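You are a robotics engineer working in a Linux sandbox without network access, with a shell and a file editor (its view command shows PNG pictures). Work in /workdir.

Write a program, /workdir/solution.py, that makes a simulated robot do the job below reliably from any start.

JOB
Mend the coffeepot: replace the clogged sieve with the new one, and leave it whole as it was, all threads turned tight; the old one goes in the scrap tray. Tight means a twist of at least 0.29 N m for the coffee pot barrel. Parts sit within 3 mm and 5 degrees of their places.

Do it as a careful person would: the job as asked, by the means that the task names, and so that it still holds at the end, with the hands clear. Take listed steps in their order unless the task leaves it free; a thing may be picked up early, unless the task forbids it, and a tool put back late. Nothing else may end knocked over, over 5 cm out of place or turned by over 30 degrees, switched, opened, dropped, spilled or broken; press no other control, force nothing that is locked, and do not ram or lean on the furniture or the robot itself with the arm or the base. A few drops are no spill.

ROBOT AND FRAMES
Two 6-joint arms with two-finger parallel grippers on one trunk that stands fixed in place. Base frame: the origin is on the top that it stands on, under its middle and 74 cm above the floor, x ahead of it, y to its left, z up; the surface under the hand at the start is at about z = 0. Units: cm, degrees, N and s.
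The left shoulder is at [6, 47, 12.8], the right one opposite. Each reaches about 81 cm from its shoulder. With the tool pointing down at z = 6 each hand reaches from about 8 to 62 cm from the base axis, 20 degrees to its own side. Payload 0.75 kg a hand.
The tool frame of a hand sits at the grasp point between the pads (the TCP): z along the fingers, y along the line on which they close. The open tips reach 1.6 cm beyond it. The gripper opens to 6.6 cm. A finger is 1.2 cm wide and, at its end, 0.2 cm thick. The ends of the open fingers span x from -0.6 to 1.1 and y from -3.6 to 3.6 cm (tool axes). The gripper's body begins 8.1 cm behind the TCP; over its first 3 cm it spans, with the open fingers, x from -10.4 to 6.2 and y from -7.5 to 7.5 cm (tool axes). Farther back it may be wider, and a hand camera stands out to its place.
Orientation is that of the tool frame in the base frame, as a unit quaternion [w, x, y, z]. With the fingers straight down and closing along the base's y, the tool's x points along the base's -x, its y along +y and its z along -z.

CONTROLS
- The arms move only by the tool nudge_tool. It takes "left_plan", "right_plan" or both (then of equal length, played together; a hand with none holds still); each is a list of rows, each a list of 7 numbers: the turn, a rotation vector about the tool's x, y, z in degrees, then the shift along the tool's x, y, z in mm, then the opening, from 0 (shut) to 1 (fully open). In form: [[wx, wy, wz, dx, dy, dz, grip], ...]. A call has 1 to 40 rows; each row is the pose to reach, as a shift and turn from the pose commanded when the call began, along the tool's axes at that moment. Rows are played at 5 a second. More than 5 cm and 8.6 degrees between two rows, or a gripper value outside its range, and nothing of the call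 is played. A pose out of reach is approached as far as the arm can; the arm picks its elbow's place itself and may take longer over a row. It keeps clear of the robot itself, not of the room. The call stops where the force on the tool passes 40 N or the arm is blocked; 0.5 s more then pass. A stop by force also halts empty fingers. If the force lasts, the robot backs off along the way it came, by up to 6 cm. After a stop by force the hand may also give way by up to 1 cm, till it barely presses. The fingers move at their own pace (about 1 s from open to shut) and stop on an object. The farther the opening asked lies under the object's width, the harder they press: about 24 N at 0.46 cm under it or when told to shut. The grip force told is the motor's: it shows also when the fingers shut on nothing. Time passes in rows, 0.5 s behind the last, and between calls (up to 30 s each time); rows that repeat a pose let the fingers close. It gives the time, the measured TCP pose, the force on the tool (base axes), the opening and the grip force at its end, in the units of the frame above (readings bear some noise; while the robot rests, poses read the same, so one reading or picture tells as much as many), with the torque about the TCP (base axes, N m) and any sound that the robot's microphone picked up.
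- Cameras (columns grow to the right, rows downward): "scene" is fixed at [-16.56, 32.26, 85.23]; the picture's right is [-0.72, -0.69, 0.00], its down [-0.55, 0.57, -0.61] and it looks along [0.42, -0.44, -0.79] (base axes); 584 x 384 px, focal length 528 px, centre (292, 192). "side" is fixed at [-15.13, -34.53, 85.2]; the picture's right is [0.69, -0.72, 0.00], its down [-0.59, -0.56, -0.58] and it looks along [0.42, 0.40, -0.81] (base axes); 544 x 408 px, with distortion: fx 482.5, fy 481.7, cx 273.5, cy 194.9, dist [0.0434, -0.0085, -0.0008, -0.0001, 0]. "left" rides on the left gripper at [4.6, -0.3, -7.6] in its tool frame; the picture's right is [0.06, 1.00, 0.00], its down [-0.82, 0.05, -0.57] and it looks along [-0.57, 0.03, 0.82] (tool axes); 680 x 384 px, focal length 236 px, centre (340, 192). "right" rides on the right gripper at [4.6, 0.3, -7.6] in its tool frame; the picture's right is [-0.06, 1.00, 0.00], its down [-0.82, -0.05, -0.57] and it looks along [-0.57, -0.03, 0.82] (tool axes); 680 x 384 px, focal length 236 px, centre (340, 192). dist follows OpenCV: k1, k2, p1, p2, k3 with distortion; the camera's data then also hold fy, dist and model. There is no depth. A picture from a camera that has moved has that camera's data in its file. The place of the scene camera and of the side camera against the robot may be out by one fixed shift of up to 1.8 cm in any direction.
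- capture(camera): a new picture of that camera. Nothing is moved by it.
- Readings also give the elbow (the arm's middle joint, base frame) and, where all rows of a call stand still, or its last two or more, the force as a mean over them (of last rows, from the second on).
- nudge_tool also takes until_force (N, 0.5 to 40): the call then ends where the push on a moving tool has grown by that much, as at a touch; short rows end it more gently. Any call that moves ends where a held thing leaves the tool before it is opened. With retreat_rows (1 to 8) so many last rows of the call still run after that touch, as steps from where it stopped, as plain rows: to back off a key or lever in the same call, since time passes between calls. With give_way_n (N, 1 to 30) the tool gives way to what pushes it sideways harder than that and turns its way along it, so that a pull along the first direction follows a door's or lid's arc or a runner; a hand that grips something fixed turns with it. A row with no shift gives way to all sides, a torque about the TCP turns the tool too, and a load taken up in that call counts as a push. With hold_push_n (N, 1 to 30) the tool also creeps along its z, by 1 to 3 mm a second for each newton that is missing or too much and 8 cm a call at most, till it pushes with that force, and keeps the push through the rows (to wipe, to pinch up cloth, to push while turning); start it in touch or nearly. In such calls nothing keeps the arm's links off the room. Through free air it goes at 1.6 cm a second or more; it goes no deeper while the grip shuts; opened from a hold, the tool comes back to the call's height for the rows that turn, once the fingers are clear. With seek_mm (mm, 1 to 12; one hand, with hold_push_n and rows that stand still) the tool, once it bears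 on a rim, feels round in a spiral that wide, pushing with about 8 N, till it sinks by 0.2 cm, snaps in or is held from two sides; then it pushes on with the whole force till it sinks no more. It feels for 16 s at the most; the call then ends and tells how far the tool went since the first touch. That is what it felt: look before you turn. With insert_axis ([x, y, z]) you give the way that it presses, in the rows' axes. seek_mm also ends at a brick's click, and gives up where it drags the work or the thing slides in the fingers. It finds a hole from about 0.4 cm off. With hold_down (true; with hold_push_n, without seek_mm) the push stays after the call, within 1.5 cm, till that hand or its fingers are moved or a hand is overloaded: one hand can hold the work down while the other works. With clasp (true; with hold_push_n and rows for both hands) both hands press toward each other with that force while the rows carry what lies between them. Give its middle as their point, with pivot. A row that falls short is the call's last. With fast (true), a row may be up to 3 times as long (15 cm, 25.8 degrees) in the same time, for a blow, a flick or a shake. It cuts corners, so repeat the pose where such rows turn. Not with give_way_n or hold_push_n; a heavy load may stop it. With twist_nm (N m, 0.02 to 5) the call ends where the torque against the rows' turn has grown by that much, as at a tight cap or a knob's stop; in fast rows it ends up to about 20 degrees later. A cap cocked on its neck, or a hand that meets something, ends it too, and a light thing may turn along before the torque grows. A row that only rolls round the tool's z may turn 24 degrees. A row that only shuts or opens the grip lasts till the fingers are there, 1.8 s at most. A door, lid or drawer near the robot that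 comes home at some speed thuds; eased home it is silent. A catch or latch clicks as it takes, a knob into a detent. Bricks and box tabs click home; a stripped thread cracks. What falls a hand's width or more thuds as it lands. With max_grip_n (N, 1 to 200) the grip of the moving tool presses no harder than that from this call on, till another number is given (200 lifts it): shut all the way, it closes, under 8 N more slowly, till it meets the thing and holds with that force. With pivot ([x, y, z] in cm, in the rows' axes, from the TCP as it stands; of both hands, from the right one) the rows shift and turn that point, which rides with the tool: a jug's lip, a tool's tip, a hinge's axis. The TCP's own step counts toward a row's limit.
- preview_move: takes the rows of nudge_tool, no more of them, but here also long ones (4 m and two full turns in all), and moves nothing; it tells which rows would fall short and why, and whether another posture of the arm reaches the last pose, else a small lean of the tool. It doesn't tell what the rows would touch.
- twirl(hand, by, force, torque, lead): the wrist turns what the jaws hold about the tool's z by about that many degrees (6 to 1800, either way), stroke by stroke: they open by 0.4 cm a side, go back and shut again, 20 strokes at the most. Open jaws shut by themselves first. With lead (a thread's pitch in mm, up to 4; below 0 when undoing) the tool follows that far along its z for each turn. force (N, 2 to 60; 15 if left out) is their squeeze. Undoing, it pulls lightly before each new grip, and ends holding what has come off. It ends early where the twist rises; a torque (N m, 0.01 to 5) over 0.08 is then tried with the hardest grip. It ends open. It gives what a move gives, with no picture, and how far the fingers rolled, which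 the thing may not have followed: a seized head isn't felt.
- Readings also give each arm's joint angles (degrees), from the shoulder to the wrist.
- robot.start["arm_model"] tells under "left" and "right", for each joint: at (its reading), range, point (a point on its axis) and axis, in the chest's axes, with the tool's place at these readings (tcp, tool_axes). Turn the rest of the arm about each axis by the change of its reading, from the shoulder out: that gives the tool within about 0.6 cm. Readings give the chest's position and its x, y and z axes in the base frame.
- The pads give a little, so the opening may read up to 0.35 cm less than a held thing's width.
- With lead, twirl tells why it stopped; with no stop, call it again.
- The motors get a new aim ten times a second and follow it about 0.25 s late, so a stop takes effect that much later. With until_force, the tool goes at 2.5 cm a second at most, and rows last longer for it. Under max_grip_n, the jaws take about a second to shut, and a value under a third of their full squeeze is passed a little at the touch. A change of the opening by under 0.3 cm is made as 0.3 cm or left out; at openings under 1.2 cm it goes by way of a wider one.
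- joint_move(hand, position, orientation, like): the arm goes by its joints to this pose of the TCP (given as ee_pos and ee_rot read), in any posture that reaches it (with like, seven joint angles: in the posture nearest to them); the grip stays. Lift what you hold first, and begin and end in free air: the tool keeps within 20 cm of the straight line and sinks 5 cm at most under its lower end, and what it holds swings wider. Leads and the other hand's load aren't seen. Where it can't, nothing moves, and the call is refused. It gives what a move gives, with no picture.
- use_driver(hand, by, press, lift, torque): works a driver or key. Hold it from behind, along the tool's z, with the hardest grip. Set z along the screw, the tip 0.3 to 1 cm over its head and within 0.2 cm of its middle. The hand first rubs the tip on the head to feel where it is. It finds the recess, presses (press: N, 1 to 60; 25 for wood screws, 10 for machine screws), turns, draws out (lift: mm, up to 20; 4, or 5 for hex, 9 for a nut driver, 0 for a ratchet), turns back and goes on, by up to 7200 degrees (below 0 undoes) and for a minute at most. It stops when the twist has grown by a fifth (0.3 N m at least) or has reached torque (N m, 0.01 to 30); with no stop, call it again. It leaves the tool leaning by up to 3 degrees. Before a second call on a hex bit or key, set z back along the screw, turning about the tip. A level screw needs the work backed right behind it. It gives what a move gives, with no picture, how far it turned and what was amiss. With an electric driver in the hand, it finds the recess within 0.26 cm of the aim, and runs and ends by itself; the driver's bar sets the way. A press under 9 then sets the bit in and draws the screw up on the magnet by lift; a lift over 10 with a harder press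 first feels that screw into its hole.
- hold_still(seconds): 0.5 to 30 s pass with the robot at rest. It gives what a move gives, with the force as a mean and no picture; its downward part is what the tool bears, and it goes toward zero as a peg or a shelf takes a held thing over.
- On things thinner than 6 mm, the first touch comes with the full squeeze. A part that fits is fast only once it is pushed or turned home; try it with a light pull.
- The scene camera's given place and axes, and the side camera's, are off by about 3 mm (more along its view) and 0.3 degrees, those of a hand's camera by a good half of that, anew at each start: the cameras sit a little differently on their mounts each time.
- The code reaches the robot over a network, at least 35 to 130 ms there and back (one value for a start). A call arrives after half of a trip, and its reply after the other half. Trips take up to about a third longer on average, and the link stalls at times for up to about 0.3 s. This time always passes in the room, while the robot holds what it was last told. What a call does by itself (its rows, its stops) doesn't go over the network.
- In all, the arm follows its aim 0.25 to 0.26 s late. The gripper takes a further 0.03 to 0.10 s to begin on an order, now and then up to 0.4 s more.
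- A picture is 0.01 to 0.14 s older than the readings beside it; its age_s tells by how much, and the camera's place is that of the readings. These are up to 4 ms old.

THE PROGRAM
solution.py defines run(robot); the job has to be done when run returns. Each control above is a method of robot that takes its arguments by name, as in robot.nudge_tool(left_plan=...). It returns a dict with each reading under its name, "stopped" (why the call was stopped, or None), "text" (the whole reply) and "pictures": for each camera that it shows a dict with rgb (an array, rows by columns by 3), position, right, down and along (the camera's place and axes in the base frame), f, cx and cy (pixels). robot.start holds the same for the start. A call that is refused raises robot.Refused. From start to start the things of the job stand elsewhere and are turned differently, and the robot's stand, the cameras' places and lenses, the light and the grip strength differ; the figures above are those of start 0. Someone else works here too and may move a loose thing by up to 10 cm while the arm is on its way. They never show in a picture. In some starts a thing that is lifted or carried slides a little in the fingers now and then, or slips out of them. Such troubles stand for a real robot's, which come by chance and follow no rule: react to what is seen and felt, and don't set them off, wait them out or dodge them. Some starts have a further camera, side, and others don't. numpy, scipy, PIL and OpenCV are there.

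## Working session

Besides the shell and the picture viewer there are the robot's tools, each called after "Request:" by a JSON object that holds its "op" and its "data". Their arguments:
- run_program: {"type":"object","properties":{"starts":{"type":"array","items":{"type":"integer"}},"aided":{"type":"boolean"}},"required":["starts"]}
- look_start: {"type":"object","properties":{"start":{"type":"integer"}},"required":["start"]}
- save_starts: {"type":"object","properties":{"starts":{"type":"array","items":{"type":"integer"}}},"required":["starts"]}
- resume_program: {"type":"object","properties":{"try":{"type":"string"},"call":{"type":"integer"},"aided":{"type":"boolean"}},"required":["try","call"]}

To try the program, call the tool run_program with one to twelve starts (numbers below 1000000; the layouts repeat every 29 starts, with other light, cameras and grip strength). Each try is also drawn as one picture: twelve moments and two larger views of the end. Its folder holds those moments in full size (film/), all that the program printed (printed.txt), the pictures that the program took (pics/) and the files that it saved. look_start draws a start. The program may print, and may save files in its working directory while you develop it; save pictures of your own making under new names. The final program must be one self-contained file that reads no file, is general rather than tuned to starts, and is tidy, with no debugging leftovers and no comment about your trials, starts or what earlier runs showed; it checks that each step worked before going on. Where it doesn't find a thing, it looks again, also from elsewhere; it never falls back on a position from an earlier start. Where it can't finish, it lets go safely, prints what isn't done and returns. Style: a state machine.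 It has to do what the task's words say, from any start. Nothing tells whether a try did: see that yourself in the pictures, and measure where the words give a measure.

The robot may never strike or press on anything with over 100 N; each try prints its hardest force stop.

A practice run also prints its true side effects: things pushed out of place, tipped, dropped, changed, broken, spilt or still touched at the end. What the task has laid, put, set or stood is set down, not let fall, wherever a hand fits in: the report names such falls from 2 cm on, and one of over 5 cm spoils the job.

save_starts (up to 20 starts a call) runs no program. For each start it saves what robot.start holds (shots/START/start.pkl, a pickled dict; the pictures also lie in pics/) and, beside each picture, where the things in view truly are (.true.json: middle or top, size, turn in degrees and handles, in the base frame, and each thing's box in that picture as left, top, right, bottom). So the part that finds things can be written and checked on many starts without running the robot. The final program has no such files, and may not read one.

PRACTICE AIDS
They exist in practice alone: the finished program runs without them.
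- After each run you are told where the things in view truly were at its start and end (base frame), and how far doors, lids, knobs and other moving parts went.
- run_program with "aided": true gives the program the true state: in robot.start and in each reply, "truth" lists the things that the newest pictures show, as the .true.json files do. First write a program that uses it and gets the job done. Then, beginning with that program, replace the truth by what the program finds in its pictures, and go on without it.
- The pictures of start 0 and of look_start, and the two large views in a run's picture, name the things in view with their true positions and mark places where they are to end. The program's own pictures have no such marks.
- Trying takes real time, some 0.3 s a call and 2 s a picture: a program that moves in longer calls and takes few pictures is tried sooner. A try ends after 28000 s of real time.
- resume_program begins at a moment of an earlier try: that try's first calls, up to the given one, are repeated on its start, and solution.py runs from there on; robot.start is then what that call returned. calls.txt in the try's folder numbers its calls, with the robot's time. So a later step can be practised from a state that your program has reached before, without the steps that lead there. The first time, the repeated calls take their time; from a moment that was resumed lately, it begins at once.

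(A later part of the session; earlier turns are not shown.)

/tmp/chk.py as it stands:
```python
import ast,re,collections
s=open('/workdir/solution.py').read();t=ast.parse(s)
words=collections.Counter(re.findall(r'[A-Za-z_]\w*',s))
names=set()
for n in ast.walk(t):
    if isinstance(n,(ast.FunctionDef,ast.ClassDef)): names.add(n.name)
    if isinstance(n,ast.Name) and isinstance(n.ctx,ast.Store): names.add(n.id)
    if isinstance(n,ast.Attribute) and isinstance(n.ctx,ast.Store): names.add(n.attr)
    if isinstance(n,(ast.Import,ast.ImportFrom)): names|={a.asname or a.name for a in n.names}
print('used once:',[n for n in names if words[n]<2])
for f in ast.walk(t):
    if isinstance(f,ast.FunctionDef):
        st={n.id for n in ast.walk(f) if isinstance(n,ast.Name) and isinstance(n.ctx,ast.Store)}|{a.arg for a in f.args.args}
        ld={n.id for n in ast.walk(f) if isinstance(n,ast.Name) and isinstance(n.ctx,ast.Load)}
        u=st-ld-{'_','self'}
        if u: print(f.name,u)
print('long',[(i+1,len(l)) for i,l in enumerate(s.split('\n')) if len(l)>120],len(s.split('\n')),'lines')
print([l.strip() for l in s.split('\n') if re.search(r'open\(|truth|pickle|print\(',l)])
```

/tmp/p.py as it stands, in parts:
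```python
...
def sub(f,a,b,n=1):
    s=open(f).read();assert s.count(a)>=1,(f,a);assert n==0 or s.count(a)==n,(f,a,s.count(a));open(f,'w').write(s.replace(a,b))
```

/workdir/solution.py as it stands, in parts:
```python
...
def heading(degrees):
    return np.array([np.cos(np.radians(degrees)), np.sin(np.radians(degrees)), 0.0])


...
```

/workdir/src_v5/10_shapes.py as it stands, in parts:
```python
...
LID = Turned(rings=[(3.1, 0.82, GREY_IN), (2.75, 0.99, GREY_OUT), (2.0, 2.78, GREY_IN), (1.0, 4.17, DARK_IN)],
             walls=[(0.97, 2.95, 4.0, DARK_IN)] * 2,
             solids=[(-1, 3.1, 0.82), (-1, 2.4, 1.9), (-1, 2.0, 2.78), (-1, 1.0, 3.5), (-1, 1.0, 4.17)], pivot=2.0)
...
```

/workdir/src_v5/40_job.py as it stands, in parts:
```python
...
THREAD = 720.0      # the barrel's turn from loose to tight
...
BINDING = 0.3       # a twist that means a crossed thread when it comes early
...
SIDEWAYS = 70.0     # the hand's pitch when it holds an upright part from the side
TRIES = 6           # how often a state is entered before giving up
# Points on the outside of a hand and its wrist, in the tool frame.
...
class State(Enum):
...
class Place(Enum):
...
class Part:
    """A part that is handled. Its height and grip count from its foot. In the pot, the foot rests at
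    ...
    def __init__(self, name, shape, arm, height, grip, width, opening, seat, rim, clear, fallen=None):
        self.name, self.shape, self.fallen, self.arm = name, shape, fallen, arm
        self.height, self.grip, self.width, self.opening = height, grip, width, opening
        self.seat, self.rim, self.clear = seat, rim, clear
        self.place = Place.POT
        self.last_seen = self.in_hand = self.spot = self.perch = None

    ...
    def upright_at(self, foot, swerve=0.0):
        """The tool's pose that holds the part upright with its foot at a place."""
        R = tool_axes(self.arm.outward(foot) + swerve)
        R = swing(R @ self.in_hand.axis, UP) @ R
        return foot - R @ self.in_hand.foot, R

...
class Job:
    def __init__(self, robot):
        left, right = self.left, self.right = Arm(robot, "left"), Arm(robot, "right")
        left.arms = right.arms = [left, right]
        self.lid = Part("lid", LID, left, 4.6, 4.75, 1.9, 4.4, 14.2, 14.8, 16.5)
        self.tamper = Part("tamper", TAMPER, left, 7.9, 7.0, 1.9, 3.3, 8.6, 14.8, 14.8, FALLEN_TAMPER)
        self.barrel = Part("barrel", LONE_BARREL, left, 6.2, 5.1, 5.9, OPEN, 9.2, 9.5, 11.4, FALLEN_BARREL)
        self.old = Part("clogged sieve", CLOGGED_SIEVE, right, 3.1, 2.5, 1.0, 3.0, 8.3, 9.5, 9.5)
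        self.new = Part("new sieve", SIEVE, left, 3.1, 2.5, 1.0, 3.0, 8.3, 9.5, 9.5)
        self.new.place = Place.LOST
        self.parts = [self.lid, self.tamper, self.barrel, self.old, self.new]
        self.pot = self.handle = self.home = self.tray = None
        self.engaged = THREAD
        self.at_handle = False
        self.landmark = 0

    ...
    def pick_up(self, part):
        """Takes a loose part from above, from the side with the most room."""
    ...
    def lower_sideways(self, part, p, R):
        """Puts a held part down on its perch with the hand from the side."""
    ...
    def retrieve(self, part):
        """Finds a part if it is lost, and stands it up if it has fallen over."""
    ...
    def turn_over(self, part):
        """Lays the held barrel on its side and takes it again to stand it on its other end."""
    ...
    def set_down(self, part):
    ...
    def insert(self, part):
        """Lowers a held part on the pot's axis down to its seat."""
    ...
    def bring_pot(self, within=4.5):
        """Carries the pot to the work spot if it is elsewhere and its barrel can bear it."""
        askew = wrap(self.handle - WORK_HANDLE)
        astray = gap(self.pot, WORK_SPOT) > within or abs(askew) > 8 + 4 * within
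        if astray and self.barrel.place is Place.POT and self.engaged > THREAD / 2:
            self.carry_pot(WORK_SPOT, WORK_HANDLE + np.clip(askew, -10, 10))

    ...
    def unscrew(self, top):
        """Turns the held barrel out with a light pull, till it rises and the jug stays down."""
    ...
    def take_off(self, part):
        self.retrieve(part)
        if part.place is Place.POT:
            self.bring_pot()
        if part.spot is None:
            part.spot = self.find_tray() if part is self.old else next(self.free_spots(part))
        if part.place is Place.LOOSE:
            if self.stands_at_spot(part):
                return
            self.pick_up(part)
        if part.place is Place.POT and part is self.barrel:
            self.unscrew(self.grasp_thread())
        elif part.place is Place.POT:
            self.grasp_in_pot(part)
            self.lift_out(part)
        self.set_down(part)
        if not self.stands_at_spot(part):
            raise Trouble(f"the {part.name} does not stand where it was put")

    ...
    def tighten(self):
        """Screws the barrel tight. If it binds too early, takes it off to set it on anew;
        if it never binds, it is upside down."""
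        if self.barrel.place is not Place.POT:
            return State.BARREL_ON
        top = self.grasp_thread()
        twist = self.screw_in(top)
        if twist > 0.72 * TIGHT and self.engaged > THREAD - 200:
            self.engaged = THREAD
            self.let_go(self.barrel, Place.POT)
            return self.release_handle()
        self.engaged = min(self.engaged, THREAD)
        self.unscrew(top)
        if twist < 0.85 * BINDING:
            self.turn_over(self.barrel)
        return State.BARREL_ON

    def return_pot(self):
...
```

```bash
cd /workdir && sed -n 315,480p src/40_job.py
```

```text
                middle = Ground(view, spot, 1.2).tray()
                if middle is None:
                    break
                if gap(middle, spot) < 3:
                    self.tray = middle
                    return self.tray + UP * TRAY_FLOOR
                spot = middle
        raise Trouble("the scrap tray is not to be seen")

    def free_spots(self, part, room=6.3):
        """Level, empty places for a part, with room for the hand above them."""
        arm = self.left
        for middle in ([24, 27, 0], [15, 22, 0], [32, 24, 0], [24, 35, 0]):
            middle = np.array(middle, float)
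            view = self.regard(arm, middle + heading(arm.outward(middle)) * 3, 30)
            spots = Ground(view, middle, 0.4).level_spots()
            costs = [gap(spot, self.pot) - 8 * spot[2] for spot in spots]
            for spot in spots[np.argsort(costs)]:
                if (24 < gap(spot, arm.chain.shoulder) < 46 and 12 < spot[0] < 35 and gap(spot, self.pot) > 10.7 + room
                        and all(gap(spot, at) > radius + room for at, radius, _ in self.obstacles(part))):
                    yield spot
        raise Trouble(f"there is no room to put the {part.name} down")

    def find_perch(self, part):
        """A free place for a part, and the swerve with which the hand gets to it from the side."""
        for spot in self.free_spots(part, 4.0):
            for swerve in (90, -90, 70, -70, 110, -110):
                R = tool_axes(part.arm.outward(spot) + swerve, SIDEWAYS)
                if all(self.clearance(spot + UP * part.grip - R[:, 2] * back, R, part) > 1.5 for back in (0, 5)):
                    return spot, swerve

    # -------- handling parts

    def close_on(self, part, seen, R, refresh):
        """Comes down round a part, looking once more just above it, and shuts the fingers."""
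        arm, back = part.arm, -R[:, 2]
        aside = R[:, 0] * (0.0 if part is self.barrel else PAD)
        above = 2.3 + part.height - part.grip
        if part.place is Place.FALLEN:
            aside, above = aside - back * max(0.0, 1.85 - part.width / 2), 2.3 + 0.4 * part.width
        if abs(arm.opening - part.opening) > 0.3:
            arm.grip(part.opening)
        arm.settle(seen.at(part.grip) - aside + back * (above + 0.7), R, 0.25, 0.4)
        seen = refresh(arm.look(), seen)
        if seen is None:
            raise Trouble(f"the {part.name} is no longer where it was")
        p = seen.at(part.grip) - aside
        if part is self.barrel:
            arm.settle(p + back * above, R, 0.1)
        if arm.descend(p + back * 0.2, R, 0.6 if part is self.barrel else 1.0, back) > 0.6:
            raise Trouble(f"the fingers do not pass the {part.name}")
        arm.settle(p if arm.force[2] < TOUCH else arm.p + back * 0.2, R, 0.12)
        arm.ease()
        arm.grip(0.0)
        if abs(arm.width - part.width) > 0.45:
            raise Trouble(f"the fingers did not get the {part.name}")
        part.in_hand = Sighting((seen.foot - arm.p) @ arm.R * [1, 0, 1], seen.axis @ arm.R)

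    def grasp_in_pot(self, part):
        def refresh(view, _):
            seen = self.sight_pot(view, 1.0)
            return seen and Sighting(seen.at(seat), UP)

        seat = self.seat_of(part)
        seen, _ = self.approach_pot(part.arm, seat + part.grip, 7.5)
        self.landmark += 1
        seen = self.learn_from_pot(part.arm, seen)
        self.close_on(part, Sighting(seen.at(seat), UP), tool_axes(part.arm.outward(self.pot)), refresh)

    def pick_up(self, part):
        """Takes a loose part from above, from the side with the most room."""
        def refresh(view, before, reach=1.0):
            return locate(view, part.shape, before.foot, before.axis, reach, 0.4, 8 if part.height < 4 else 2)

        arm = part.arm
        seen = refresh(self.regard(arm, part.last_seen.at(part.grip), 10.5), part.last_seen, 3.0)
        if seen is None:
            part.place = Place.LOST
            raise Trouble(f"the {part.name} is no longer where it was")
        axis = seen.axis if lean(seen.axis) > 5 else UP
        choices = [swing(UP, axis) @ tool_axes(arm.outward(seen.foot) + swerve)
                   for swerve in (0, 30, -30, 60, -60, 90, -90)]
        R = max(choices, key=lambda R: min(2.0, self.clearance(seen.at(part.grip), R, part)))
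        arm.go(seen.at(part.grip) + axis * 9.5, R)
        self.close_on(part, seen, R, refresh)
        part.place = Place.HAND
        arm.go(arm.p + UP * 2, step=0.6)
        if gap(seen.foot, self.pot) < 7:
            self.lift_out(part)

    def lift_fallen(self, part, ends):
        """Takes a part that lies on its side across the fingers, the hand leaning from its top end.
        `ends` are the ways round that it may be taken."""
        def refresh(view, before, reach=1.0):
            return locate(view, part.fallen, before.foot, before.axis, reach, 0.3, 6)

        def grasp(end):
            return end.at(part.grip), tool_axes(bearing(end.axis), SIDEWAYS - part.fallen.tilt)

        arm = part.arm
        seen = max(ends, key=lambda end: min(2.0, self.clearance(*grasp(end), part))
                   + 0.5 * end.axis @ heading(arm.outward(end.foot)))
        p, R = grasp(seen)
        self.travel(arm, flat(p) + UP * CRUISE, tool_axes(bearing(seen.axis)))
        arm.go(p - R[:, 2] * 10, R)
        seen = refresh(arm.look(), seen, 3.0)
        if seen is None:
            raise Trouble(f"the {part.name} has rolled away")
        self.close_on(part, seen, grasp(seen)[1], refresh)
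        part.place = Place.ACROSS
        arm.go(arm.p + UP * 4, step=0.6)

    def lower_sideways(self, part, p, R):
        """Puts a held part down on its perch with the hand from the side."""
        arm, spot = part.arm, part.perch[0]
        self.straighten(arm, spot)
        part.check_held()
        arm.sweep(flat(p) + UP * CRUISE, R)
        part.check_held()
        arm.go(p + UP * CLEARANCE, R)
        self.lower(part, p, R, spot[2])
        self.straighten(arm, spot)

    def retrieve(self, part):
        """Finds a part if it is lost, and stands it up if it has fallen over."""
        if part.place is Place.LOST:
            self.find(part)
        if part.place is Place.FALLEN:
            seen, part.perch = part.last_seen, self.find_perch(part)
            self.lift_fallen(part, [seen] + [Sighting(seen.at(part.height), -seen.axis)] * (part is self.barrel))
        if part.place is Place.ACROSS:
            self.lower_sideways(part, *part.upright_at(*part.perch))

    def turn_over(self, part):
        """Lays the held barrel on its side and takes it again to stand it on its other end."""
        self.set_down(part)
        spot, swerve = part.perch = self.find_perch(part)
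        self.pick_up(part)
        yaw = part.arm.outward(spot) + swerve
        self.lower_sideways(part, spot + UP * 4.8 - heading(yaw) * 0.7, tool_axes(yaw, SIDEWAYS))
        part.place = Place.FALLEN
        self.lift_fallen(part, [Sighting(spot + UP * part.fallen.level - heading(yaw) * part.height / 2, heading(yaw))])

    def measure_held(self, part, view):
        """Sees how a part sits in the fingers, where it may have slid or tipped, and masks it out."""
        part.check_held()
        arm = part.arm
        guesses = [part.held().leaning(arm.R[:, 1] * tip, part.grip, arm.R[:, 2] * slide)
                   for slide in (0, 1.2) for tip in (0, -12, 12)]
        seen = locate_among(view, part.shape, guesses, reach=0.7, sigma_z=0.4, sigma_tilt=3)
        if seen:
            part.in_hand = Sighting((seen.foot - arm.p) @ arm.R, seen.axis @ arm.R)
        view.hide_part(part.shape, part.held().foot, part.held().axis)

    def lift_out(self, part):
        arm, part.place = part.arm, Place.HAND
        start, R, rise = arm.p, arm.R, part.clear + CLEARANCE - part.held().foot[2]
        for share in np.linspace(0, 1, 2 + int(rise / 2.5))[1:] if rise > 0.3 else ():
            arm.go(start + UP * rise * share, R, 0.6)
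            part.check_held()

    def let_go(self, part, place):
        arm = part.arm
        arm.ease()
        part.check_held()
        part.place, part.last_seen = place, part.held()
```

```bash
cd /workdir && cat runs/053_start111/printed.txt; cat runs/053_start100/printed.txt; cat runs/053_start103/printed.txt; cat mk; cat sm
```

```text
While trying to unscrew the barrel: the left arm was stopped: stopped in row 6 (left hand): the held thing left the tool; the commanded pose is now the measured one.
While trying to set the barrel on: the left arm was stopped: stopped in row 4 (left hand): the held thing left the tool; the commanded pose is now the measured one.
While trying to turn the barrel tight: the barrel is no longer where it was.
While trying to set the barrel on: the barrel is no longer where it was.
While trying to take the lid off: the fingers did not get the lid.
While trying to put the lid on: the lid does not go in.
#!/bin/bash
# mk [dev files]: builds solution.py from src/ plus the given dev files
cd /workdir; cat src/*.py > solution.py; for f in "$@"; do cat dev/$f.py >> solution.py; done; python3 -m py_compile solution.py
#!/bin/bash
# sm RUN: one summary per start
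for d in /workdir/runs/$1*/; do echo "$(basename $d) last=$(grep '^#### STATE' $d/out.txt | tail -1 | cut -d' ' -f3) $(grep -c '^Not done' $d/out.txt | sed 's/1/NOTDONE/;s/0//') Tz=$(grep 'l turn_up_to' $d/out.txt | tail -1 | sed 's/.*Tz \([-0-9.]*\) w [0-9.]* \([0-9.]*\).*/\1 grip \2/') $(grep '== turn_up_to' $d/out.txt | sed 's/.*engaged//' | tr -d '\n') $(grep '^TROUBLES' $d/out.txt | cut -c10-${W:-500})"; done
```

```bash
cd /workdir && cat > /tmp/e1.py <<'EOF'
import sys; sys.path.insert(0,'/tmp')
from p import sub
f='/workdir/src/40_job.py'
sub(f,"TRIES = 6           # how","TRIES = 10          # how")
sub(f,'''        self.place = Place.POT
        self.last_seen = self.in_hand''','''        self.place, self.upside_down = Place.POT, False
        self.last_seen = self.in_hand''')
sub(f,'''        arm = part.arm
        seen = max(ends, key''','''        arm, part.upside_down = part.arm, False
        seen = max(ends, key''')
sub(f,'''        """Lays the held barrel on its side and takes it again to stand it on its other end."""
        self.set_down(part)
''','''        """Lays the barrel on its side and takes it again to stand it on its other end."""
        if part.place is Place.HAND:
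            self.set_down(part)
''')
sub(f,'''heading(yaw) * part.height / 2, heading(yaw))])
''','''heading(yaw) * part.height / 2, heading(yaw))])
        self.lower_sideways(part, *part.upright_at(*part.perch))
''')
sub(f,'''        self.retrieve(part)
        if part.place is Place.LOOSE:
            self.bring_pot()
            self.pick_up(part)
''','''        self.retrieve(part)
        if part.upside_down and part.place is not Place.POT:
            self.turn_over(part)
        if part.place is Place.LOOSE:
            self.bring_pot()
            self.pick_up(part)
''')
sub(f,'''        self.engaged = min(self.engaged, THREAD)
        self.unscrew(top)
        if twist < 0.85 * BINDING:
            self.turn_over(self.barrel)
        return State.BARREL_ON
''','''        self.engaged = min(self.engaged, THREAD)
        self.barrel.upside_down = twist < 0.85 * BINDING
        self.unscrew(top)
        return State.BARREL_ON
''')
sub(f,'Part("lid", LID, left, 4.6, 4.75,','Part("lid", LID, left, 4.6, 4.85,')
EOF
python3 /tmp/e1.py && ./mk && python3 /tmp/chk.py && diff <(cat src_v5/*.py) solution.py; md5sum solution.py; grep -n "^LID\|^TAMPER" -A3 src/10_shapes.py | head -30
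```

```text
used once: ['run']
outline {'axis', 'foot'}
outline {'axis'}
long [] 1582 lines
['print(f"While trying to {state.value}: {trouble}.")', 'print(f"While trying to let go: {trouble}.")', 'print("Not done:", "; ".join(rest.value for rest in ORDER[ORDER.index(state):-1]))']
780c780
< TRIES = 6           # how often a state is entered before giving up
---
> TRIES = 10          # how often a state is entered before giving up
824c824
<         self.place = Place.POT
---
>         self.place, self.upside_down = Place.POT, False
853c853
<         self.lid = Part("lid", LID, left, 4.6, 4.75, 1.9, 4.4, 14.2, 14.8, 16.5)
---
>         self.lid = Part("lid", LID, left, 4.6, 4.85, 1.9, 4.4, 14.2, 14.8, 16.5)
1176c1176
<         arm = part.arm
---
>         arm, part.upside_down = part.arm, False
1211,1212c1211,1213
<         """Lays the held barrel on its side and takes it again to stand it on its other end."""
<         self.set_down(part)
---
>         """Lays the barrel on its side and takes it again to stand it on its other end."""
>         if part.place is Place.HAND:
>             self.set_down(part)
1218a1220
>         self.lower_sideways(part, *part.upright_at(*part.perch))
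1473a1476,1477
>         if part.upside_down and part.place is not Place.POT:
>             self.turn_over(part)
1494a1499
>         self.barrel.upside_down = twist < 0.85 * BINDING
1496,1497d1500
<         if twist < 0.85 * BINDING:
<             self.turn_over(self.barrel)
3788137bf9c5ca22cef03d374c74de16  solution.py
143:LID = Turned(rings=[(3.1, 0.82, GREY_IN), (2.75, 0.99, GREY_OUT), (2.0, 2.78, GREY_IN), (1.0, 4.17, DARK_IN)],
144-             walls=[(0.97, 2.95, 4.0, DARK_IN)] * 2,
145-             solids=[(-1, 3.1, 0.82), (-1, 2.4, 1.9), (-1, 2.0, 2.78), (-1, 1.0, 3.5), (-1, 1.0, 4.17)], pivot=2.0)
146-BARREL = Turned(rings=[(3.0, 6.2, GREY_IN), (2.75, 6.2, DARK_IN)], walls=[(3.0, 1.5, 5.8, ANY_EDGE)],
--
149:TAMPER = Turned(rings=[(2.6, 0.3, GREY_IN), (0.95, 7.75, DARK_IN)],
150-                solids=[(-1, 0.95, z) for z in (1, 2, 3, 4, 5, 6, 7, 7.75)], pivot=3.0)
151:TAMPER_KNOB = Turned(rings=[(0.97, 7.85, ANY_EDGE)], walls=[(0.97, 6.4, 7.8, ANY_EDGE)], pivot=7.0)
152-SIEVE = Turned(rings=[(2.91, 0.3, GREY_IN), (0.5, 3.1, ANY_EDGE)], walls=[(0.5, 0.6, 2.9, ANY_EDGE)],
153-               solids=[(-1, 0.5, z) for z in (1, 2, 3.1)], pivot=0.3)
154-CLOGGED_SIEVE = Turned([(r, z, ANY_EDGE) for r, z, _ in SIEVE.rings], SIEVE.walls, SIEVE.solids, SIEVE.pivot)
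```

Request:
{"op": "run_program", "data": {"starts": [111,112,113,114,115,116,117,118,119,120,121,122]}}

```text
start 111: the program ran to its end; ended at 1350 s after 920 calls; force stops 0; side effects: none; picture: runs/054_start111/film.png
truly, at the start (base frame, cm): coffee pot jug middle [15.3, 7.4, 4.8], turned -99.0 degrees; new sieve middle [25.6, 22.1, 2.4], turned -168.0 degrees; coffee pot lid middle [15.4, 7.7, 16.5], turned -99.0 degrees; coffee pot barrel middle [15.4, 7.7, 11.7], turned -99.0 degrees; pasado scrap top [23.3, -18.3, 0.4], turned -64.0 degrees; blue school t-shirt middle [45.0, 47.4, 3.2], its own corners (two of the hem, then the upper outer ends) [[37.1, 47.0, 0.1], [44.3, 47.8, 0.1], [49.9, 37.6, 0.1], [39.5, 55.1, 0.1]], the middle of its top edge [53.4, 45.2, 0.5], 20% lying open; coffee pot board middle [24.4, 27.8, 0.4], turned -92.0 degrees; coffee pot leaflet middle [48.1, -1.4, 13.3], turned -95.0 degrees; scrap tray middle [23.3, -18.3, 0.9], turned -64.0 degrees
truly, at the end (base frame, cm): coffee pot jug middle [15.2, 6.9, 4.8], turned -106.0 degrees; new sieve middle [15.3, 7.3, 9.8], turned -121.0 degrees; coffee pot lid middle [15.3, 7.1, 16.5], turned -100.0 degrees; coffee pot barrel middle [15.3, 7.2, 11.7], turned 175.0 degrees; clogged sieve middle [23.3, -18.2, 2.0], turned -109.0 degrees; pasado scrap top [23.3, -18.2, 0.4], turned -64.0 degrees; coffee pot board middle [24.6, 27.5, 0.4], turned -91.0 degrees; scrap tray middle [23.3, -18.2, 0.9], turned -64.0 degrees; blue school t-shirt middle [45.0, 47.4, 3.2], its own corners (two of the hem, then the upper outer ends) [[37.1, 47.0, 0.1], [44.3, 47.8, 0.1], [49.9, 37.6, 0.1], [39.5, 55.1, 0.1]], the middle of its top edge [53.4, 45.2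, 0.5], 20% lying open; coffee pot leaflet middle [48.1, -1.4, 13.3], turned -95.0 degrees
truly, parts that move: dial turns from 0 (shut) to 355 (open) degrees: 0 at the start, 0 to 0 on the way, 0 at the end
While trying to set the barrel on: the left arm was stopped: stopped in row 6 (left hand): the held thing left the tool; the commanded pose is now the measured one.
While trying to set the barrel on: the left arm was stopped: stopped in row 1 (left hand): the held thing left the tool; the commanded pose is now the measured one.

start 112: the program ran to its end; ended at 766 s after 542 calls; force stops 0; side effects: none; picture: runs/054_start112/film.png
truly, at the start (base frame, cm): coffee pot jug middle [17.9, -4.5, 4.8], turned -85.0 degrees; new sieve middle [22.8, 17.6, 2.2], turned 132.0 degrees; coffee pot lid middle [17.9, -4.2, 16.5], turned -85.0 degrees; coffee pot barrel middle [17.9, -4.2, 11.7], turned -85.0 degrees; pasado scrap top [23.9, -24.8, 0.4], turned -79.0 degrees; scrap tray middle [23.9, -24.8, 0.9], turned -79.0 degrees; blue school t-shirt middle [50.0, 42.4, 3.2], its own corners (two of the hem, then the upper outer ends) [[42.1, 41.9, 0.1], [49.3, 42.8, 0.1], [54.9, 32.6, 0.1], [44.5, 50.1, 0.1]], the middle of its top edge [58.4, 40.2, 0.5], 20% lying open; coffee pot board middle [27.7, 26.5, 0.4], turned -97.0 degrees; coffee pot leaflet middle [53.5, 0.6, 13.3], turned -79.0 degrees
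truly, at the end (base frame, cm): coffee pot jug middle [17.6, -4.9, 4.8], turned -94.0 degrees; new sieve middle [17.6, -4.7, 9.8], turned 64.0 degrees; coffee pot lid middle [17.6, -4.5, 16.5], turned -91.0 degrees; coffee pot barrel middle [17.6, -4.6, 11.7], turned 132.0 degrees; clogged sieve middle [24.2, -24.7, 2.0], turned -115.0 degrees; pasado scrap top [23.9, -24.7, 0.4], turned -79.0 degrees; coffee pot board middle [27.7, 26.5, 0.4], turned -97.0 degrees; scrap tray middle [23.9, -24.7, 0.9], turned -79.0 degrees; blue school t-shirt middle [50.0, 42.4, 3.2], its own corners (two of the hem, then the upper outer ends) [[42.1, 41.9, 0.1], [49.3, 42.8, 0.1], [54.9, 32.6, 0.1], [44.5, 50.1, 0.1]], the middle of its top edge [58.4, 40.2, 0.5], 20% lying open

start 113: the program ran to its end; ended at 767 s after 537 calls; force stops 0; side effects: none; picture: runs/054_start113/film.png
truly, at the start (base frame, cm): coffee pot jug middle [14.6, 3.8, 4.8], turned -92.0 degrees; new sieve middle [20.4, 18.0, 2.4], turned -148.0 degrees; coffee pot lid middle [14.6, 4.1, 16.5], turned -92.0 degrees; coffee pot barrel middle [14.6, 4.1, 11.7], turned -92.0 degrees; pasado scrap top [25.0, -16.6, 0.4], turned -96.0 degrees; coffee pot leaflet middle [48.9, -5.8, 13.3], turned -98.0 degrees; scrap tray middle [25.0, -16.6, 0.9], turned -96.0 degrees; coffee pot board middle [23.5, 26.6, 0.4], turned -72.0 degrees; blue school t-shirt middle [45.0, 47.4, 3.2], its own corners (two of the hem, then the upper outer ends) [[37.1, 46.9, 0.1], [44.3, 47.8, 0.1], [50.0, 37.6, 0.1], [39.5, 55.1, 0.1]], the middle of its top edge [53.4, 45.2, 0.5], 20% lying open
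truly, at the end (base frame, cm): coffee pot jug middle [14.8, 3.9, 4.8], turned -96.0 degrees; new sieve middle [14.9, 4.1, 9.8], turned 173.0 degrees; coffee pot lid middle [14.9, 4.2, 16.5], turned -97.0 degrees; coffee pot barrel middle [14.8, 4.2, 11.7], turned -135.0 degrees; clogged sieve middle [25.2, -16.4, 2.0], turned -107.0 degrees; pasado scrap top [25.1, -16.5, 0.4], turned -96.0 degrees; coffee pot board middle [23.5, 26.6, 0.4], turned -72.0 degrees; scrap tray middle [25.1, -16.5, 0.9], turned -96.0 degrees; coffee pot leaflet middle [48.9, -5.8, 13.3], turned -98.0 degrees; blue school t-shirt middle [45.0, 47.4, 3.2], its own corners (two of the hem, then the upper outer ends) [[37.1, 46.9, 0.1], [44.3, 47.8, 0.1], [50.0, 37.6, 0.1], [39.5, 55.1, 0.1]], the middle of its top edge [53.4, 45.2, 0.5], 20% lying open; pan support board middle [21.2, -38.5, -13.2], turned -90.0 degrees
truly, parts that move: dial turns from 0 (shut) to 355 (open) degrees: 0 at the start, 0 to 0 on the way, 0 at the end

start 114: the program ran to its end; ended at 826 s after 607 calls; force stops 0; side effects: none; picture: runs/054_start114/film.png
truly, at the start (base frame, cm): coffee pot jug middle [20.6, 1.5, 4.8], turned -67.0 degrees; new sieve middle [34.4, 21.4, 2.4], turned -83.0 degrees; coffee pot lid middle [20.5, 1.8, 16.5], turned -67.0 degrees; coffee pot barrel middle [20.5, 1.8, 11.7], turned -67.0 degrees; pasado scrap top [23.9, -24.4, 0.4], turned -102.0 degrees; coffee pot board middle [28.2, 22.0, 0.4], turned -85.0 degrees; scrap tray middle [23.9, -24.4, 0.9], turned -102.0 degrees; coffee pot leaflet middle [55.3, -2.1, 13.3], turned -97.0 degrees
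truly, at the end (base frame, cm): coffee pot jug middle [20.4, 1.7, 4.8], turned -72.0 degrees; new sieve middle [20.4, 2.1, 9.8], turned -34.0 degrees; coffee pot lid middle [20.4, 2.0, 16.5], turned -77.0 degrees; coffee pot barrel middle [20.4, 2.0, 11.7], turned 8.0 degrees; clogged sieve middle [24.2, -24.3, 2.0], turned -114.0 degrees; pasado scrap top [24.0, -24.4, 0.4], turned -102.0 degrees; scrap tray middle [24.0, -24.4, 0.9], turned -102.0 degrees; coffee pot board middle [28.3, 22.0, 0.4], turned -85.0 degrees; blue school t-shirt middle [50.0, 42.4, 3.2], its own corners (two of the hem, then the upper outer ends) [[42.1, 42.0, 0.1], [49.3, 42.8, 0.1], [54.9, 32.6, 0.1], [44.5, 50.1, 0.1]], the middle of its top edge [58.4, 40.2, 0.5], 20% lying open
While trying to unscrew the barrel: the left arm was stopped: stopped in row 6 (left hand): the held thing left the tool; the commanded pose is now the measured one.

start 115: the program ran to its end; ended at 740 s after 539 calls; force stops 0; side effects: none; picture: runs/054_start115/film.png
truly, at the start (base frame, cm): coffee pot jug middle [36.3, 1.4, 4.8], turned -106.0 degrees; new sieve middle [22.1, 22.9, 2.4], turned -3.0 degrees; coffee pot lid middle [36.3, 1.6, 16.5], turned -106.0 degrees; coffee pot barrel middle [36.3, 1.6, 11.7], turned -106.0 degrees; pasado scrap top [30.4, -19.7, 0.4], turned -93.0 degrees; scrap tray middle [30.4, -19.7, 0.9], turned -93.0 degrees; coffee pot leaflet middle [54.2, -3.6, 13.3], turned -90.0 degrees; coffee pot board middle [27.2, 28.7, 0.4], turned -92.0 degrees
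truly, at the end (base frame, cm): coffee pot jug middle [36.0, 0.7, 4.8], turned -112.0 degrees; new sieve middle [36.1, 0.9, 9.8], turned -88.0 degrees; coffee pot lid middle [36.1, 1.1, 16.5], turned -44.0 degrees; coffee pot barrel middle [36.1, 1.0, 11.7], turned 156.0 degrees; clogged sieve middle [30.5, -19.4, 2.0], turned -129.0 degrees; pasado scrap top [30.4, -19.7, 0.4], turned -93.0 degrees; coffee pot board middle [27.2, 28.7, 0.4], turned -92.0 degrees; scrap tray middle [30.4, -19.7, 0.9], turned -93.0 degrees; blue school t-shirt middle [50.0, 47.4, 3.2], its own corners (two of the hem, then the upper outer ends) [[42.1, 47.0, 0.1], [49.3, 47.8, 0.1], [54.9, 37.6, 0.1], [44.5, 55.1, 0.1]], the middle of its top edge [58.4, 45.2, 0.5], 20% lying open; coffee pot leaflet middle [54.2, -3.6, 13.3], turned -90.0 degrees
truly, parts that move: dial turns from 0 (shut) to 355 (open) degrees: 0 at the start, 0 to 0 on the way, 0 at the end

start 116: the program ran to its end; ended at 704 s after 524 calls; force stops 0; side effects: none; picture: runs/054_start116/film.png
truly, at the start (base frame, cm): coffee pot jug middle [28.5, 4.3, 4.8], turned -59.0 degrees; new sieve middle [32.5, 19.5, 2.1], turned 23.0 degrees; coffee pot lid middle [28.3, 4.5, 16.5], turned -59.0 degrees; coffee pot barrel middle [28.3, 4.5, 11.7], turned -59.0 degrees; pasado scrap top [18.8, -17.8, 0.4], turned -98.0 degrees; scrap tray middle [18.8, -17.8, 0.9], turned -98.0 degrees; coffee pot board middle [25.3, 28.9, 0.4], turned -107.0 degrees; coffee pot leaflet middle [50.7, 1.4, 13.3], turned -88.0 degrees; blue school t-shirt middle [45.0, 47.4, 3.2], its own corners (two of the hem, then the upper outer ends) [[37.1, 47.0, 0.1], [44.3, 47.8, 0.1], [49.9, 37.6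, 0.1], [39.5, 55.1, 0.1]], the middle of its top edge [53.4, 45.2, 0.5], 20% lying open
truly, at the end (base frame, cm): coffee pot jug middle [28.4, 3.3, 4.8], turned -62.0 degrees; new sieve middle [28.3, 3.4, 9.8], turned 95.0 degrees; coffee pot lid middle [28.3, 3.5, 16.5], turned -61.0 degrees; coffee pot barrel middle [28.3, 3.6, 11.7], turned -170.0 degrees; clogged sieve middle [18.7, -17.8, 2.0], turned -102.0 degrees; pasado scrap top [18.8, -17.8, 0.4], turned -98.0 degrees; coffee pot board middle [25.3, 28.9, 0.4], turned -107.0 degrees; scrap tray middle [18.8, -17.8, 0.9], turned -98.0 degrees; blue school t-shirt middle [45.0, 47.4, 3.2], its own corners (two of the hem, then the upper outer ends) [[37.1, 47.0, 0.1], [44.3, 47.8, 0.1], [49.9, 37.6, 0.1], [39.5, 55.1, 0.1]], the middle of its top edge [53.4, 45.2, 0.5], 20% lying open; coffee pot leaflet middle [50.7, 1.4, 13.3], turned -88.0 degrees
truly, parts that move: dial turns from 0 (shut) to 355 (open) degrees: 0 at the start, 0 to 0 on the way, 0 at the end

start 117: the program ran to its end; ended at 746 s after 547 calls; force stops 0; side effects: none; picture: runs/054_start117/film.png
truly, at the start (base frame, cm): coffee pot jug middle [19.4, 1.5, 4.8], turned -129.0 degrees; new sieve middle [18.4, 19.2, 2.4], turned 50.0 degrees; coffee pot lid middle [19.6, 1.7, 16.5], turned -129.0 degrees; coffee pot barrel middle [19.6, 1.7, 11.7], turned -129.0 degrees; pasado scrap top [22.3, -19.3, 0.4], turned -96.0 degrees; coffee pot leaflet middle [48.2, 5.1, 13.3], turned -87.0 degrees; scrap tray middle [22.3, -19.3, 0.9], turned -96.0 degrees; coffee pot board middle [20.8, 25.5, 0.4], turned -91.0 degrees
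truly, at the end (base frame, cm): coffee pot jug middle [19.4, 1.2, 4.8], turned -131.0 degrees; new sieve middle [19.6, 1.3, 9.8], turned -26.0 degrees; coffee pot lid middle [19.7, 1.3, 16.5], turned -95.0 degrees; coffee pot barrel middle [19.6, 1.4, 11.7], turned 17.0 degrees; clogged sieve middle [22.2, -19.1, 2.0], turned -131.0 degrees; pasado scrap top [22.3, -19.3, 0.4], turned -96.0 degrees; coffee pot board middle [20.8, 25.5, 0.4], turned -91.0 degrees; scrap tray middle [22.3, -19.3, 0.9], turned -96.0 degrees; coffee pot leaflet middle [48.3, 5.1, 13.3], turned -87.0 degrees; blue school t-shirt middle [45.0, 47.4, 3.2], its own corners (two of the hem, then the upper outer ends) [[37.1, 46.9, 0.1], [44.3, 47.8, 0.1], [50.0, 37.6, 0.1], [39.5, 55.1, 0.1]], the middle of its top edge [53.4, 45.2, 0.5], 20% lying open
truly, parts that move: dial turns from 0 (shut) to 355 (open) degrees: 0 at the start, 0 to 0 on the way, 0 at the end

start 118: the program ran to its end; ended at 675 s after 491 calls; force stops 0; side effects: none; picture: runs/054_start118/film.png
truly, at the start (base frame, cm): coffee pot jug middle [23.5, 1.1, 4.8], turned -100.0 degrees; new sieve middle [39.0, 22.8, 2.3], turned 89.0 degrees; coffee pot lid middle [23.6, 1.3, 16.5], turned -100.0 degrees; coffee pot barrel middle [23.6, 1.3, 11.7], turned -100.0 degrees; pasado scrap top [25.1, -22.8, 0.4], turned -108.0 degrees; scrap tray middle [25.1, -22.8, 0.9], turned -108.0 degrees; coffee pot board middle [30.1, 23.2, 0.4], turned -96.0 degrees; coffee pot leaflet middle [55.6, 3.0, 13.3], turned -89.0 degrees
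truly, at the end (base frame, cm): coffee pot jug middle [23.8, 1.2, 4.8], turned -101.0 degrees; new sieve middle [23.9, 1.5, 9.8], turned 114.0 degrees; coffee pot lid middle [23.9, 1.4, 16.5], turned -130.0 degrees; coffee pot barrel middle [23.8, 1.5, 11.7], turned 178.0 degrees; clogged sieve middle [25.3, -22.9, 2.0], turned -117.0 degrees; pasado scrap top [25.1, -22.8, 0.4], turned -108.0 degrees; scrap tray middle [25.1, -22.8, 0.9], turned -108.0 degrees; coffee pot board middle [30.1, 23.2, 0.4], turned -96.0 degrees; blue school t-shirt middle [50.0, 42.4, 3.2], its own corners (two of the hem, then the upper outer ends) [[42.1, 41.9, 0.1], [49.3, 42.8, 0.1], [54.9, 32.6, 0.1], [44.5, 50.1, 0.1]], the middle of its top edge [58.4, 40.2, 0.5], 20% lying open

start 119: the program ran to its end; ended at 746 s after 560 calls; force stops 0; side effects: none; picture: runs/054_start119/film.png
truly, at the start (base frame, cm): coffee pot jug middle [28.3, -0.3, 4.8], turned -85.0 degrees; new sieve middle [22.2, 24.5, 2.4], turned 154.0 degrees; coffee pot lid middle [28.3, 0.0, 16.5], turned -85.0 degrees; coffee pot barrel middle [28.3, 0.0, 11.7], turned -85.0 degrees; pasado scrap top [25.7, -23.2, 0.4], turned -104.0 degrees; coffee pot board middle [28.0, 22.6, 0.4], turned -59.0 degrees; scrap tray middle [25.7, -23.2, 0.9], turned -104.0 degrees; coffee pot leaflet middle [55.3, 0.3, 13.3], turned -93.0 degrees
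truly, at the end (base frame, cm): coffee pot jug middle [28.2, -0.5, 4.8], turned -86.0 degrees; new sieve middle [28.1, -0.1, 9.8], turned -179.0 degrees; coffee pot lid middle [28.2, -0.2, 16.5], turned -90.0 degrees; coffee pot barrel middle [28.2, -0.2, 11.7], turned -124.0 degrees; clogged sieve middle [25.9, -23.2, 2.0], turned -117.0 degrees; pasado scrap top [25.8, -23.2, 0.4], turned -104.0 degrees; scrap tray middle [25.8, -23.2, 0.9], turned -104.0 degrees; coffee pot board middle [28.0, 22.6, 0.4], turned -59.0 degrees; blue school t-shirt middle [50.0, 42.4, 3.2], its own corners (two of the hem, then the upper outer ends) [[42.1, 41.9, 0.1], [49.3, 42.8, 0.1], [54.9, 32.6, 0.1], [44.5, 50.1, 0.1]], the middle of its top edge [58.4, 40.2, 0.5], 20% lying open
While trying to take the lid off: the left arm was stopped: stopped in row 3 (left hand): the held thing left the tool; the commanded pose is now the measured one.

start 120: the program ran to its end; ended at 732 s after 532 calls; force stops 0; side effects: none; picture: runs/054_start120/film.png
truly, at the start (base frame, cm): coffee pot jug middle [18.8, 1.0, 4.8], turned -93.0 degrees; new sieve middle [30.6, 21.8, 2.2], turned -131.0 degrees; coffee pot lid middle [18.8, 1.3, 16.5], turned -93.0 degrees; coffee pot barrel middle [18.8, 1.3, 11.7], turned -93.0 degrees; pasado scrap top [18.9, -19.0, 0.4], turned -94.0 degrees; coffee pot leaflet middle [49.4, 10.7, 13.3], turned -92.0 degrees; scrap tray middle [18.9, -19.0, 0.9], turned -94.0 degrees; coffee pot board middle [22.0, 29.7, 0.4], turned -82.0 degrees; blue school t-shirt middle [45.0, 47.4, 3.2], its own corners (two of the hem, then the upper outer ends) [[37.1, 47.0, 0.1], [44.3, 47.8, 0.1], [49.9, 37.6, 0.1], [39.5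, 55.1, 0.1]], the middle of its top edge [53.4, 45.2, 0.5], 20% lying open
truly, at the end (base frame, cm): coffee pot jug middle [18.7, 1.4, 4.8], turned -94.0 degrees; new sieve middle [18.8, 1.7, 9.8], turned 177.0 degrees; coffee pot lid middle [18.7, 1.7, 16.5], turned -88.0 degrees; coffee pot barrel middle [18.8, 1.7, 11.7], turned -129.0 degrees; clogged sieve middle [19.1, -18.5, 2.0], turned -102.0 degrees; pasado scrap top [18.9, -19.0, 0.4], turned -94.0 degrees; coffee pot board middle [22.0, 29.7, 0.4], turned -82.0 degrees; scrap tray middle [18.9, -19.0, 0.9], turned -94.0 degrees; coffee pot leaflet middle [49.4, 10.7, 13.3], turned -92.0 degrees; blue school t-shirt middle [45.0, 47.4, 3.2], its own corners (two of the hem, then the upper outer ends) [[37.1, 47.0, 0.1], [44.3, 47.8, 0.1], [49.9, 37.6, 0.1], [39.5, 55.1, 0.1]], the middle of its top edge [53.4, 45.2, 0.5], 20% lying open

start 121: the program ran to its end; ended at 760 s after 563 calls; force stops 0; side effects: none; picture: runs/054_start121/film.png
truly, at the start (base frame, cm): coffee pot jug middle [24.9, -0.2, 4.8], turned -153.0 degrees; new sieve middle [37.4, 22.2, 2.3], turned 31.0 degrees; coffee pot lid middle [25.1, -0.1, 16.5], turned -153.0 degrees; coffee pot barrel middle [25.1, -0.1, 11.7], turned -153.0 degrees; pasado scrap top [28.0, -21.9, 0.4], turned -92.0 degrees; scrap tray middle [28.0, -21.9, 0.9], turned -92.0 degrees; coffee pot board middle [28.5, 22.7, 0.4], turned -97.0 degrees; coffee pot leaflet middle [54.7, -9.3, 13.3], turned -79.0 degrees
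truly, at the end (base frame, cm): coffee pot jug middle [24.8, -0.6, 4.8], turned -159.0 degrees; new sieve middle [25.0, -0.4, 9.8], turned 16.0 degrees; coffee pot lid middle [25.0, -0.5, 16.5], turned -122.0 degrees; coffee pot barrel middle [25.0, -0.5, 11.7], turned 68.0 degrees; clogged sieve middle [28.1, -21.8, 2.0], turned -142.0 degrees; pasado scrap top [28.0, -21.9, 0.4], turned -92.0 degrees; coffee pot board middle [28.5, 22.7, 0.4], turned -97.0 degrees; scrap tray middle [28.0, -21.9, 0.9], turned -92.0 degrees; coffee pot leaflet middle [54.7, -9.3, 13.3], turned -79.0 degrees; blue school t-shirt middle [50.0, 42.4, 3.2], its own corners (two of the hem, then the upper outer ends) [[42.1, 41.9, 0.1], [49.3, 42.8, 0.1], [54.9, 32.6, 0.1], [44.5, 50.1, 0.1]], the middle of its top edge [58.4, 40.2, 0.5], 20% lying open
While trying to put the tamper in: the tamper is no longer where it was.
While trying to put the tamper in: the tamper is no longer where it was.

start 122: the program ran to its end; ended at 750 s after 558 calls; force stops 0; side effects: none; picture: runs/054_start122/film.png
truly, at the start (base frame, cm): coffee pot jug middle [30.7, -4.7, 4.8], turned -72.0 degrees; new sieve middle [35.2, 20.0, 2.4], turned -84.0 degrees; coffee pot lid middle [30.7, -4.4, 16.5], turned -72.0 degrees; coffee pot barrel middle [30.7, -4.4, 11.7], turned -72.0 degrees; pasado scrap top [27.2, -23.1, 0.4], turned -86.0 degrees; scrap tray middle [27.2, -23.1, 0.9], turned -86.0 degrees; coffee pot leaflet middle [55.4, 7.5, 13.3], turned -104.0 degrees; coffee pot board middle [29.8, 23.5, 0.4], turned -94.0 degrees
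truly, at the end (base frame, cm): coffee pot jug middle [30.7, -5.3, 4.8], turned -72.0 degrees; new sieve middle [30.6, -5.1, 9.8], turned -32.0 degrees; coffee pot lid middle [30.7, -5.0, 16.5], turned -75.0 degrees; coffee pot barrel middle [30.6, -5.0, 11.7], turned -177.0 degrees; clogged sieve middle [27.5, -23.3, 2.0], turned -121.0 degrees; pasado scrap top [27.2, -23.1, 0.4], turned -86.0 degrees; scrap tray middle [27.2, -23.1, 0.9], turned -86.0 degrees; coffee pot board middle [29.8, 23.5, 0.4], turned -94.0 degrees; blue school t-shirt middle [50.0, 42.4, 3.2], its own corners (two of the hem, then the upper outer ends) [[42.1, 42.0, 0.1], [49.3, 42.8, 0.1], [54.9, 32.6, 0.1], [44.5, 50.1, 0.1]], the middle of its top edge [58.4, 40.2, 0.5], 20% lying open; coffee pot leaflet middle [55.4, 7.5, 13.3], turned -104.0 degrees
While trying to put the tamper in: the tamper is no longer where it was.
While trying to put the tamper in: the tamper is no longer where it was.
```

```bash
cd /workdir && cp -r src src_v6 && python3 tools/tam.py 054; cat tools/tam.py; cat tools/seq.py; ls runs/054_start121 runs/054_start121/pics | head -30; ls runs/054_start121/pics | wc -l
```

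```text
import sys,glob,cv2,numpy as np
ims=[]
for d in sorted(glob.glob(f'/workdir/runs/{sys.argv[1]}_start*')):
    fs=sorted(glob.glob(d+'/pics/*_left.png'),key=lambda f:int(f.split('/')[-1].split('_')[0]))
    k=10+2*open(d+'/printed.txt').read().count('the lid does not go in')
    im=cv2.imread(fs[-k])[30:330,190:490];im=((im/255)**.7*255).astype(np.uint8)
    cv2.putText(im,d.split('_')[-1],(4,16),0,.6,(0,255,255));ims.append(im)
while len(ims)%4: ims.append(ims[0]*0)
cv2.imwrite('/tmp/a.png',np.vstack([np.hstack(ims[i:i+4]) for i in range(0,len(ims),4)]))
import sys,glob,cv2,numpy as np
d='/workdir/runs/'+sys.argv[1];a,b=int(sys.argv[2]),int(sys.argv[3])
fs=sorted(glob.glob(d+'/pics/*_left.png'),key=lambda f:int(f.split('/')[-1].split('_')[0]))
ims=[]
for f in fs:
    n=int(f.split('/')[-1].split('_')[0])
    if a<=n<=b:
        im=cv2.imread(f)[0:300,130:550];im=cv2.resize(((im/255)**.7*255).astype(np.uint8),(252,180),interpolation=cv2.INTER_AREA)
        cv2.putText(im,str(n),(4,16),0,.6,(0,0,255),2);ims.append(im)
print(len(ims))
while len(ims)%6: ims.append(ims[0]*0)
cv2.imwrite('/tmp/a.png',np.vstack([np.hstack(ims[i:i+6]) for i in range(0,len(ims),6)]))
runs/054_start121:
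calls.txt
film
film.png
pics
printed.txt
solution.py

runs/054_start121/pics:
000_left.json
000_left.png
000_right.json
000_right.png
000_scene.json
000_scene.png
000_side.json
000_side.png
002_right.json
002_right.png
007_right.json
007_right.png
011_right.json
011_right.png
014_right.json
014_right.png
018_right.json
018_right.png
022_right.json
022_right.png
025_right.json
162
```

View /tmp/a.png

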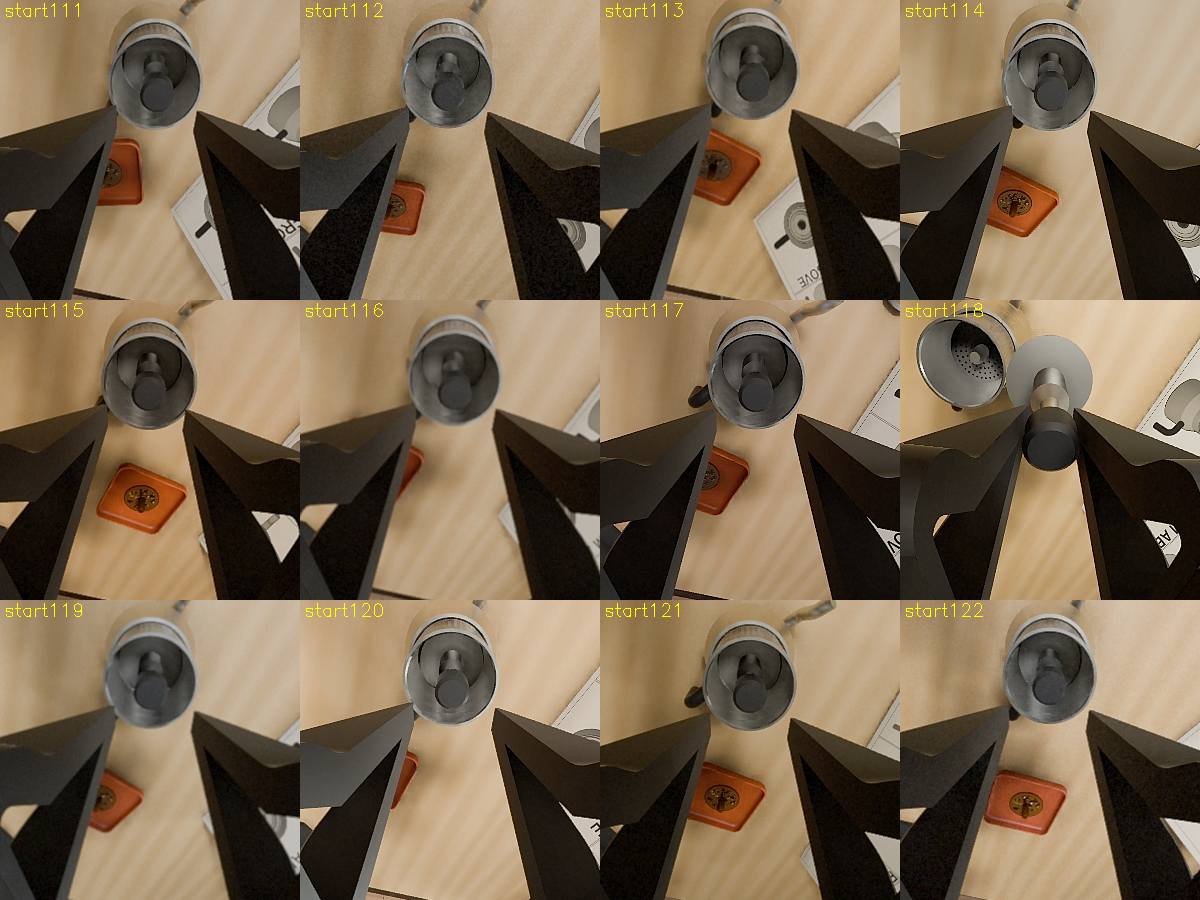

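```bash
cd /workdir && python3 tools/seq.py 054_start118 420 500 && cp /tmp/a.png /tmp/b118.png; python3 tools/seq.py 054_start121 395 470 && cp /tmp/a.png /tmp/b121.png; python3 tools/seq.py 054_start122 390 465 && cp /tmp/a.png /tmp/b122.png;  python3 tools/seq.py 054_start119 80 160 && cp /tmp/a.png /tmp/b119.png
```

```text
7
3
5
9
```

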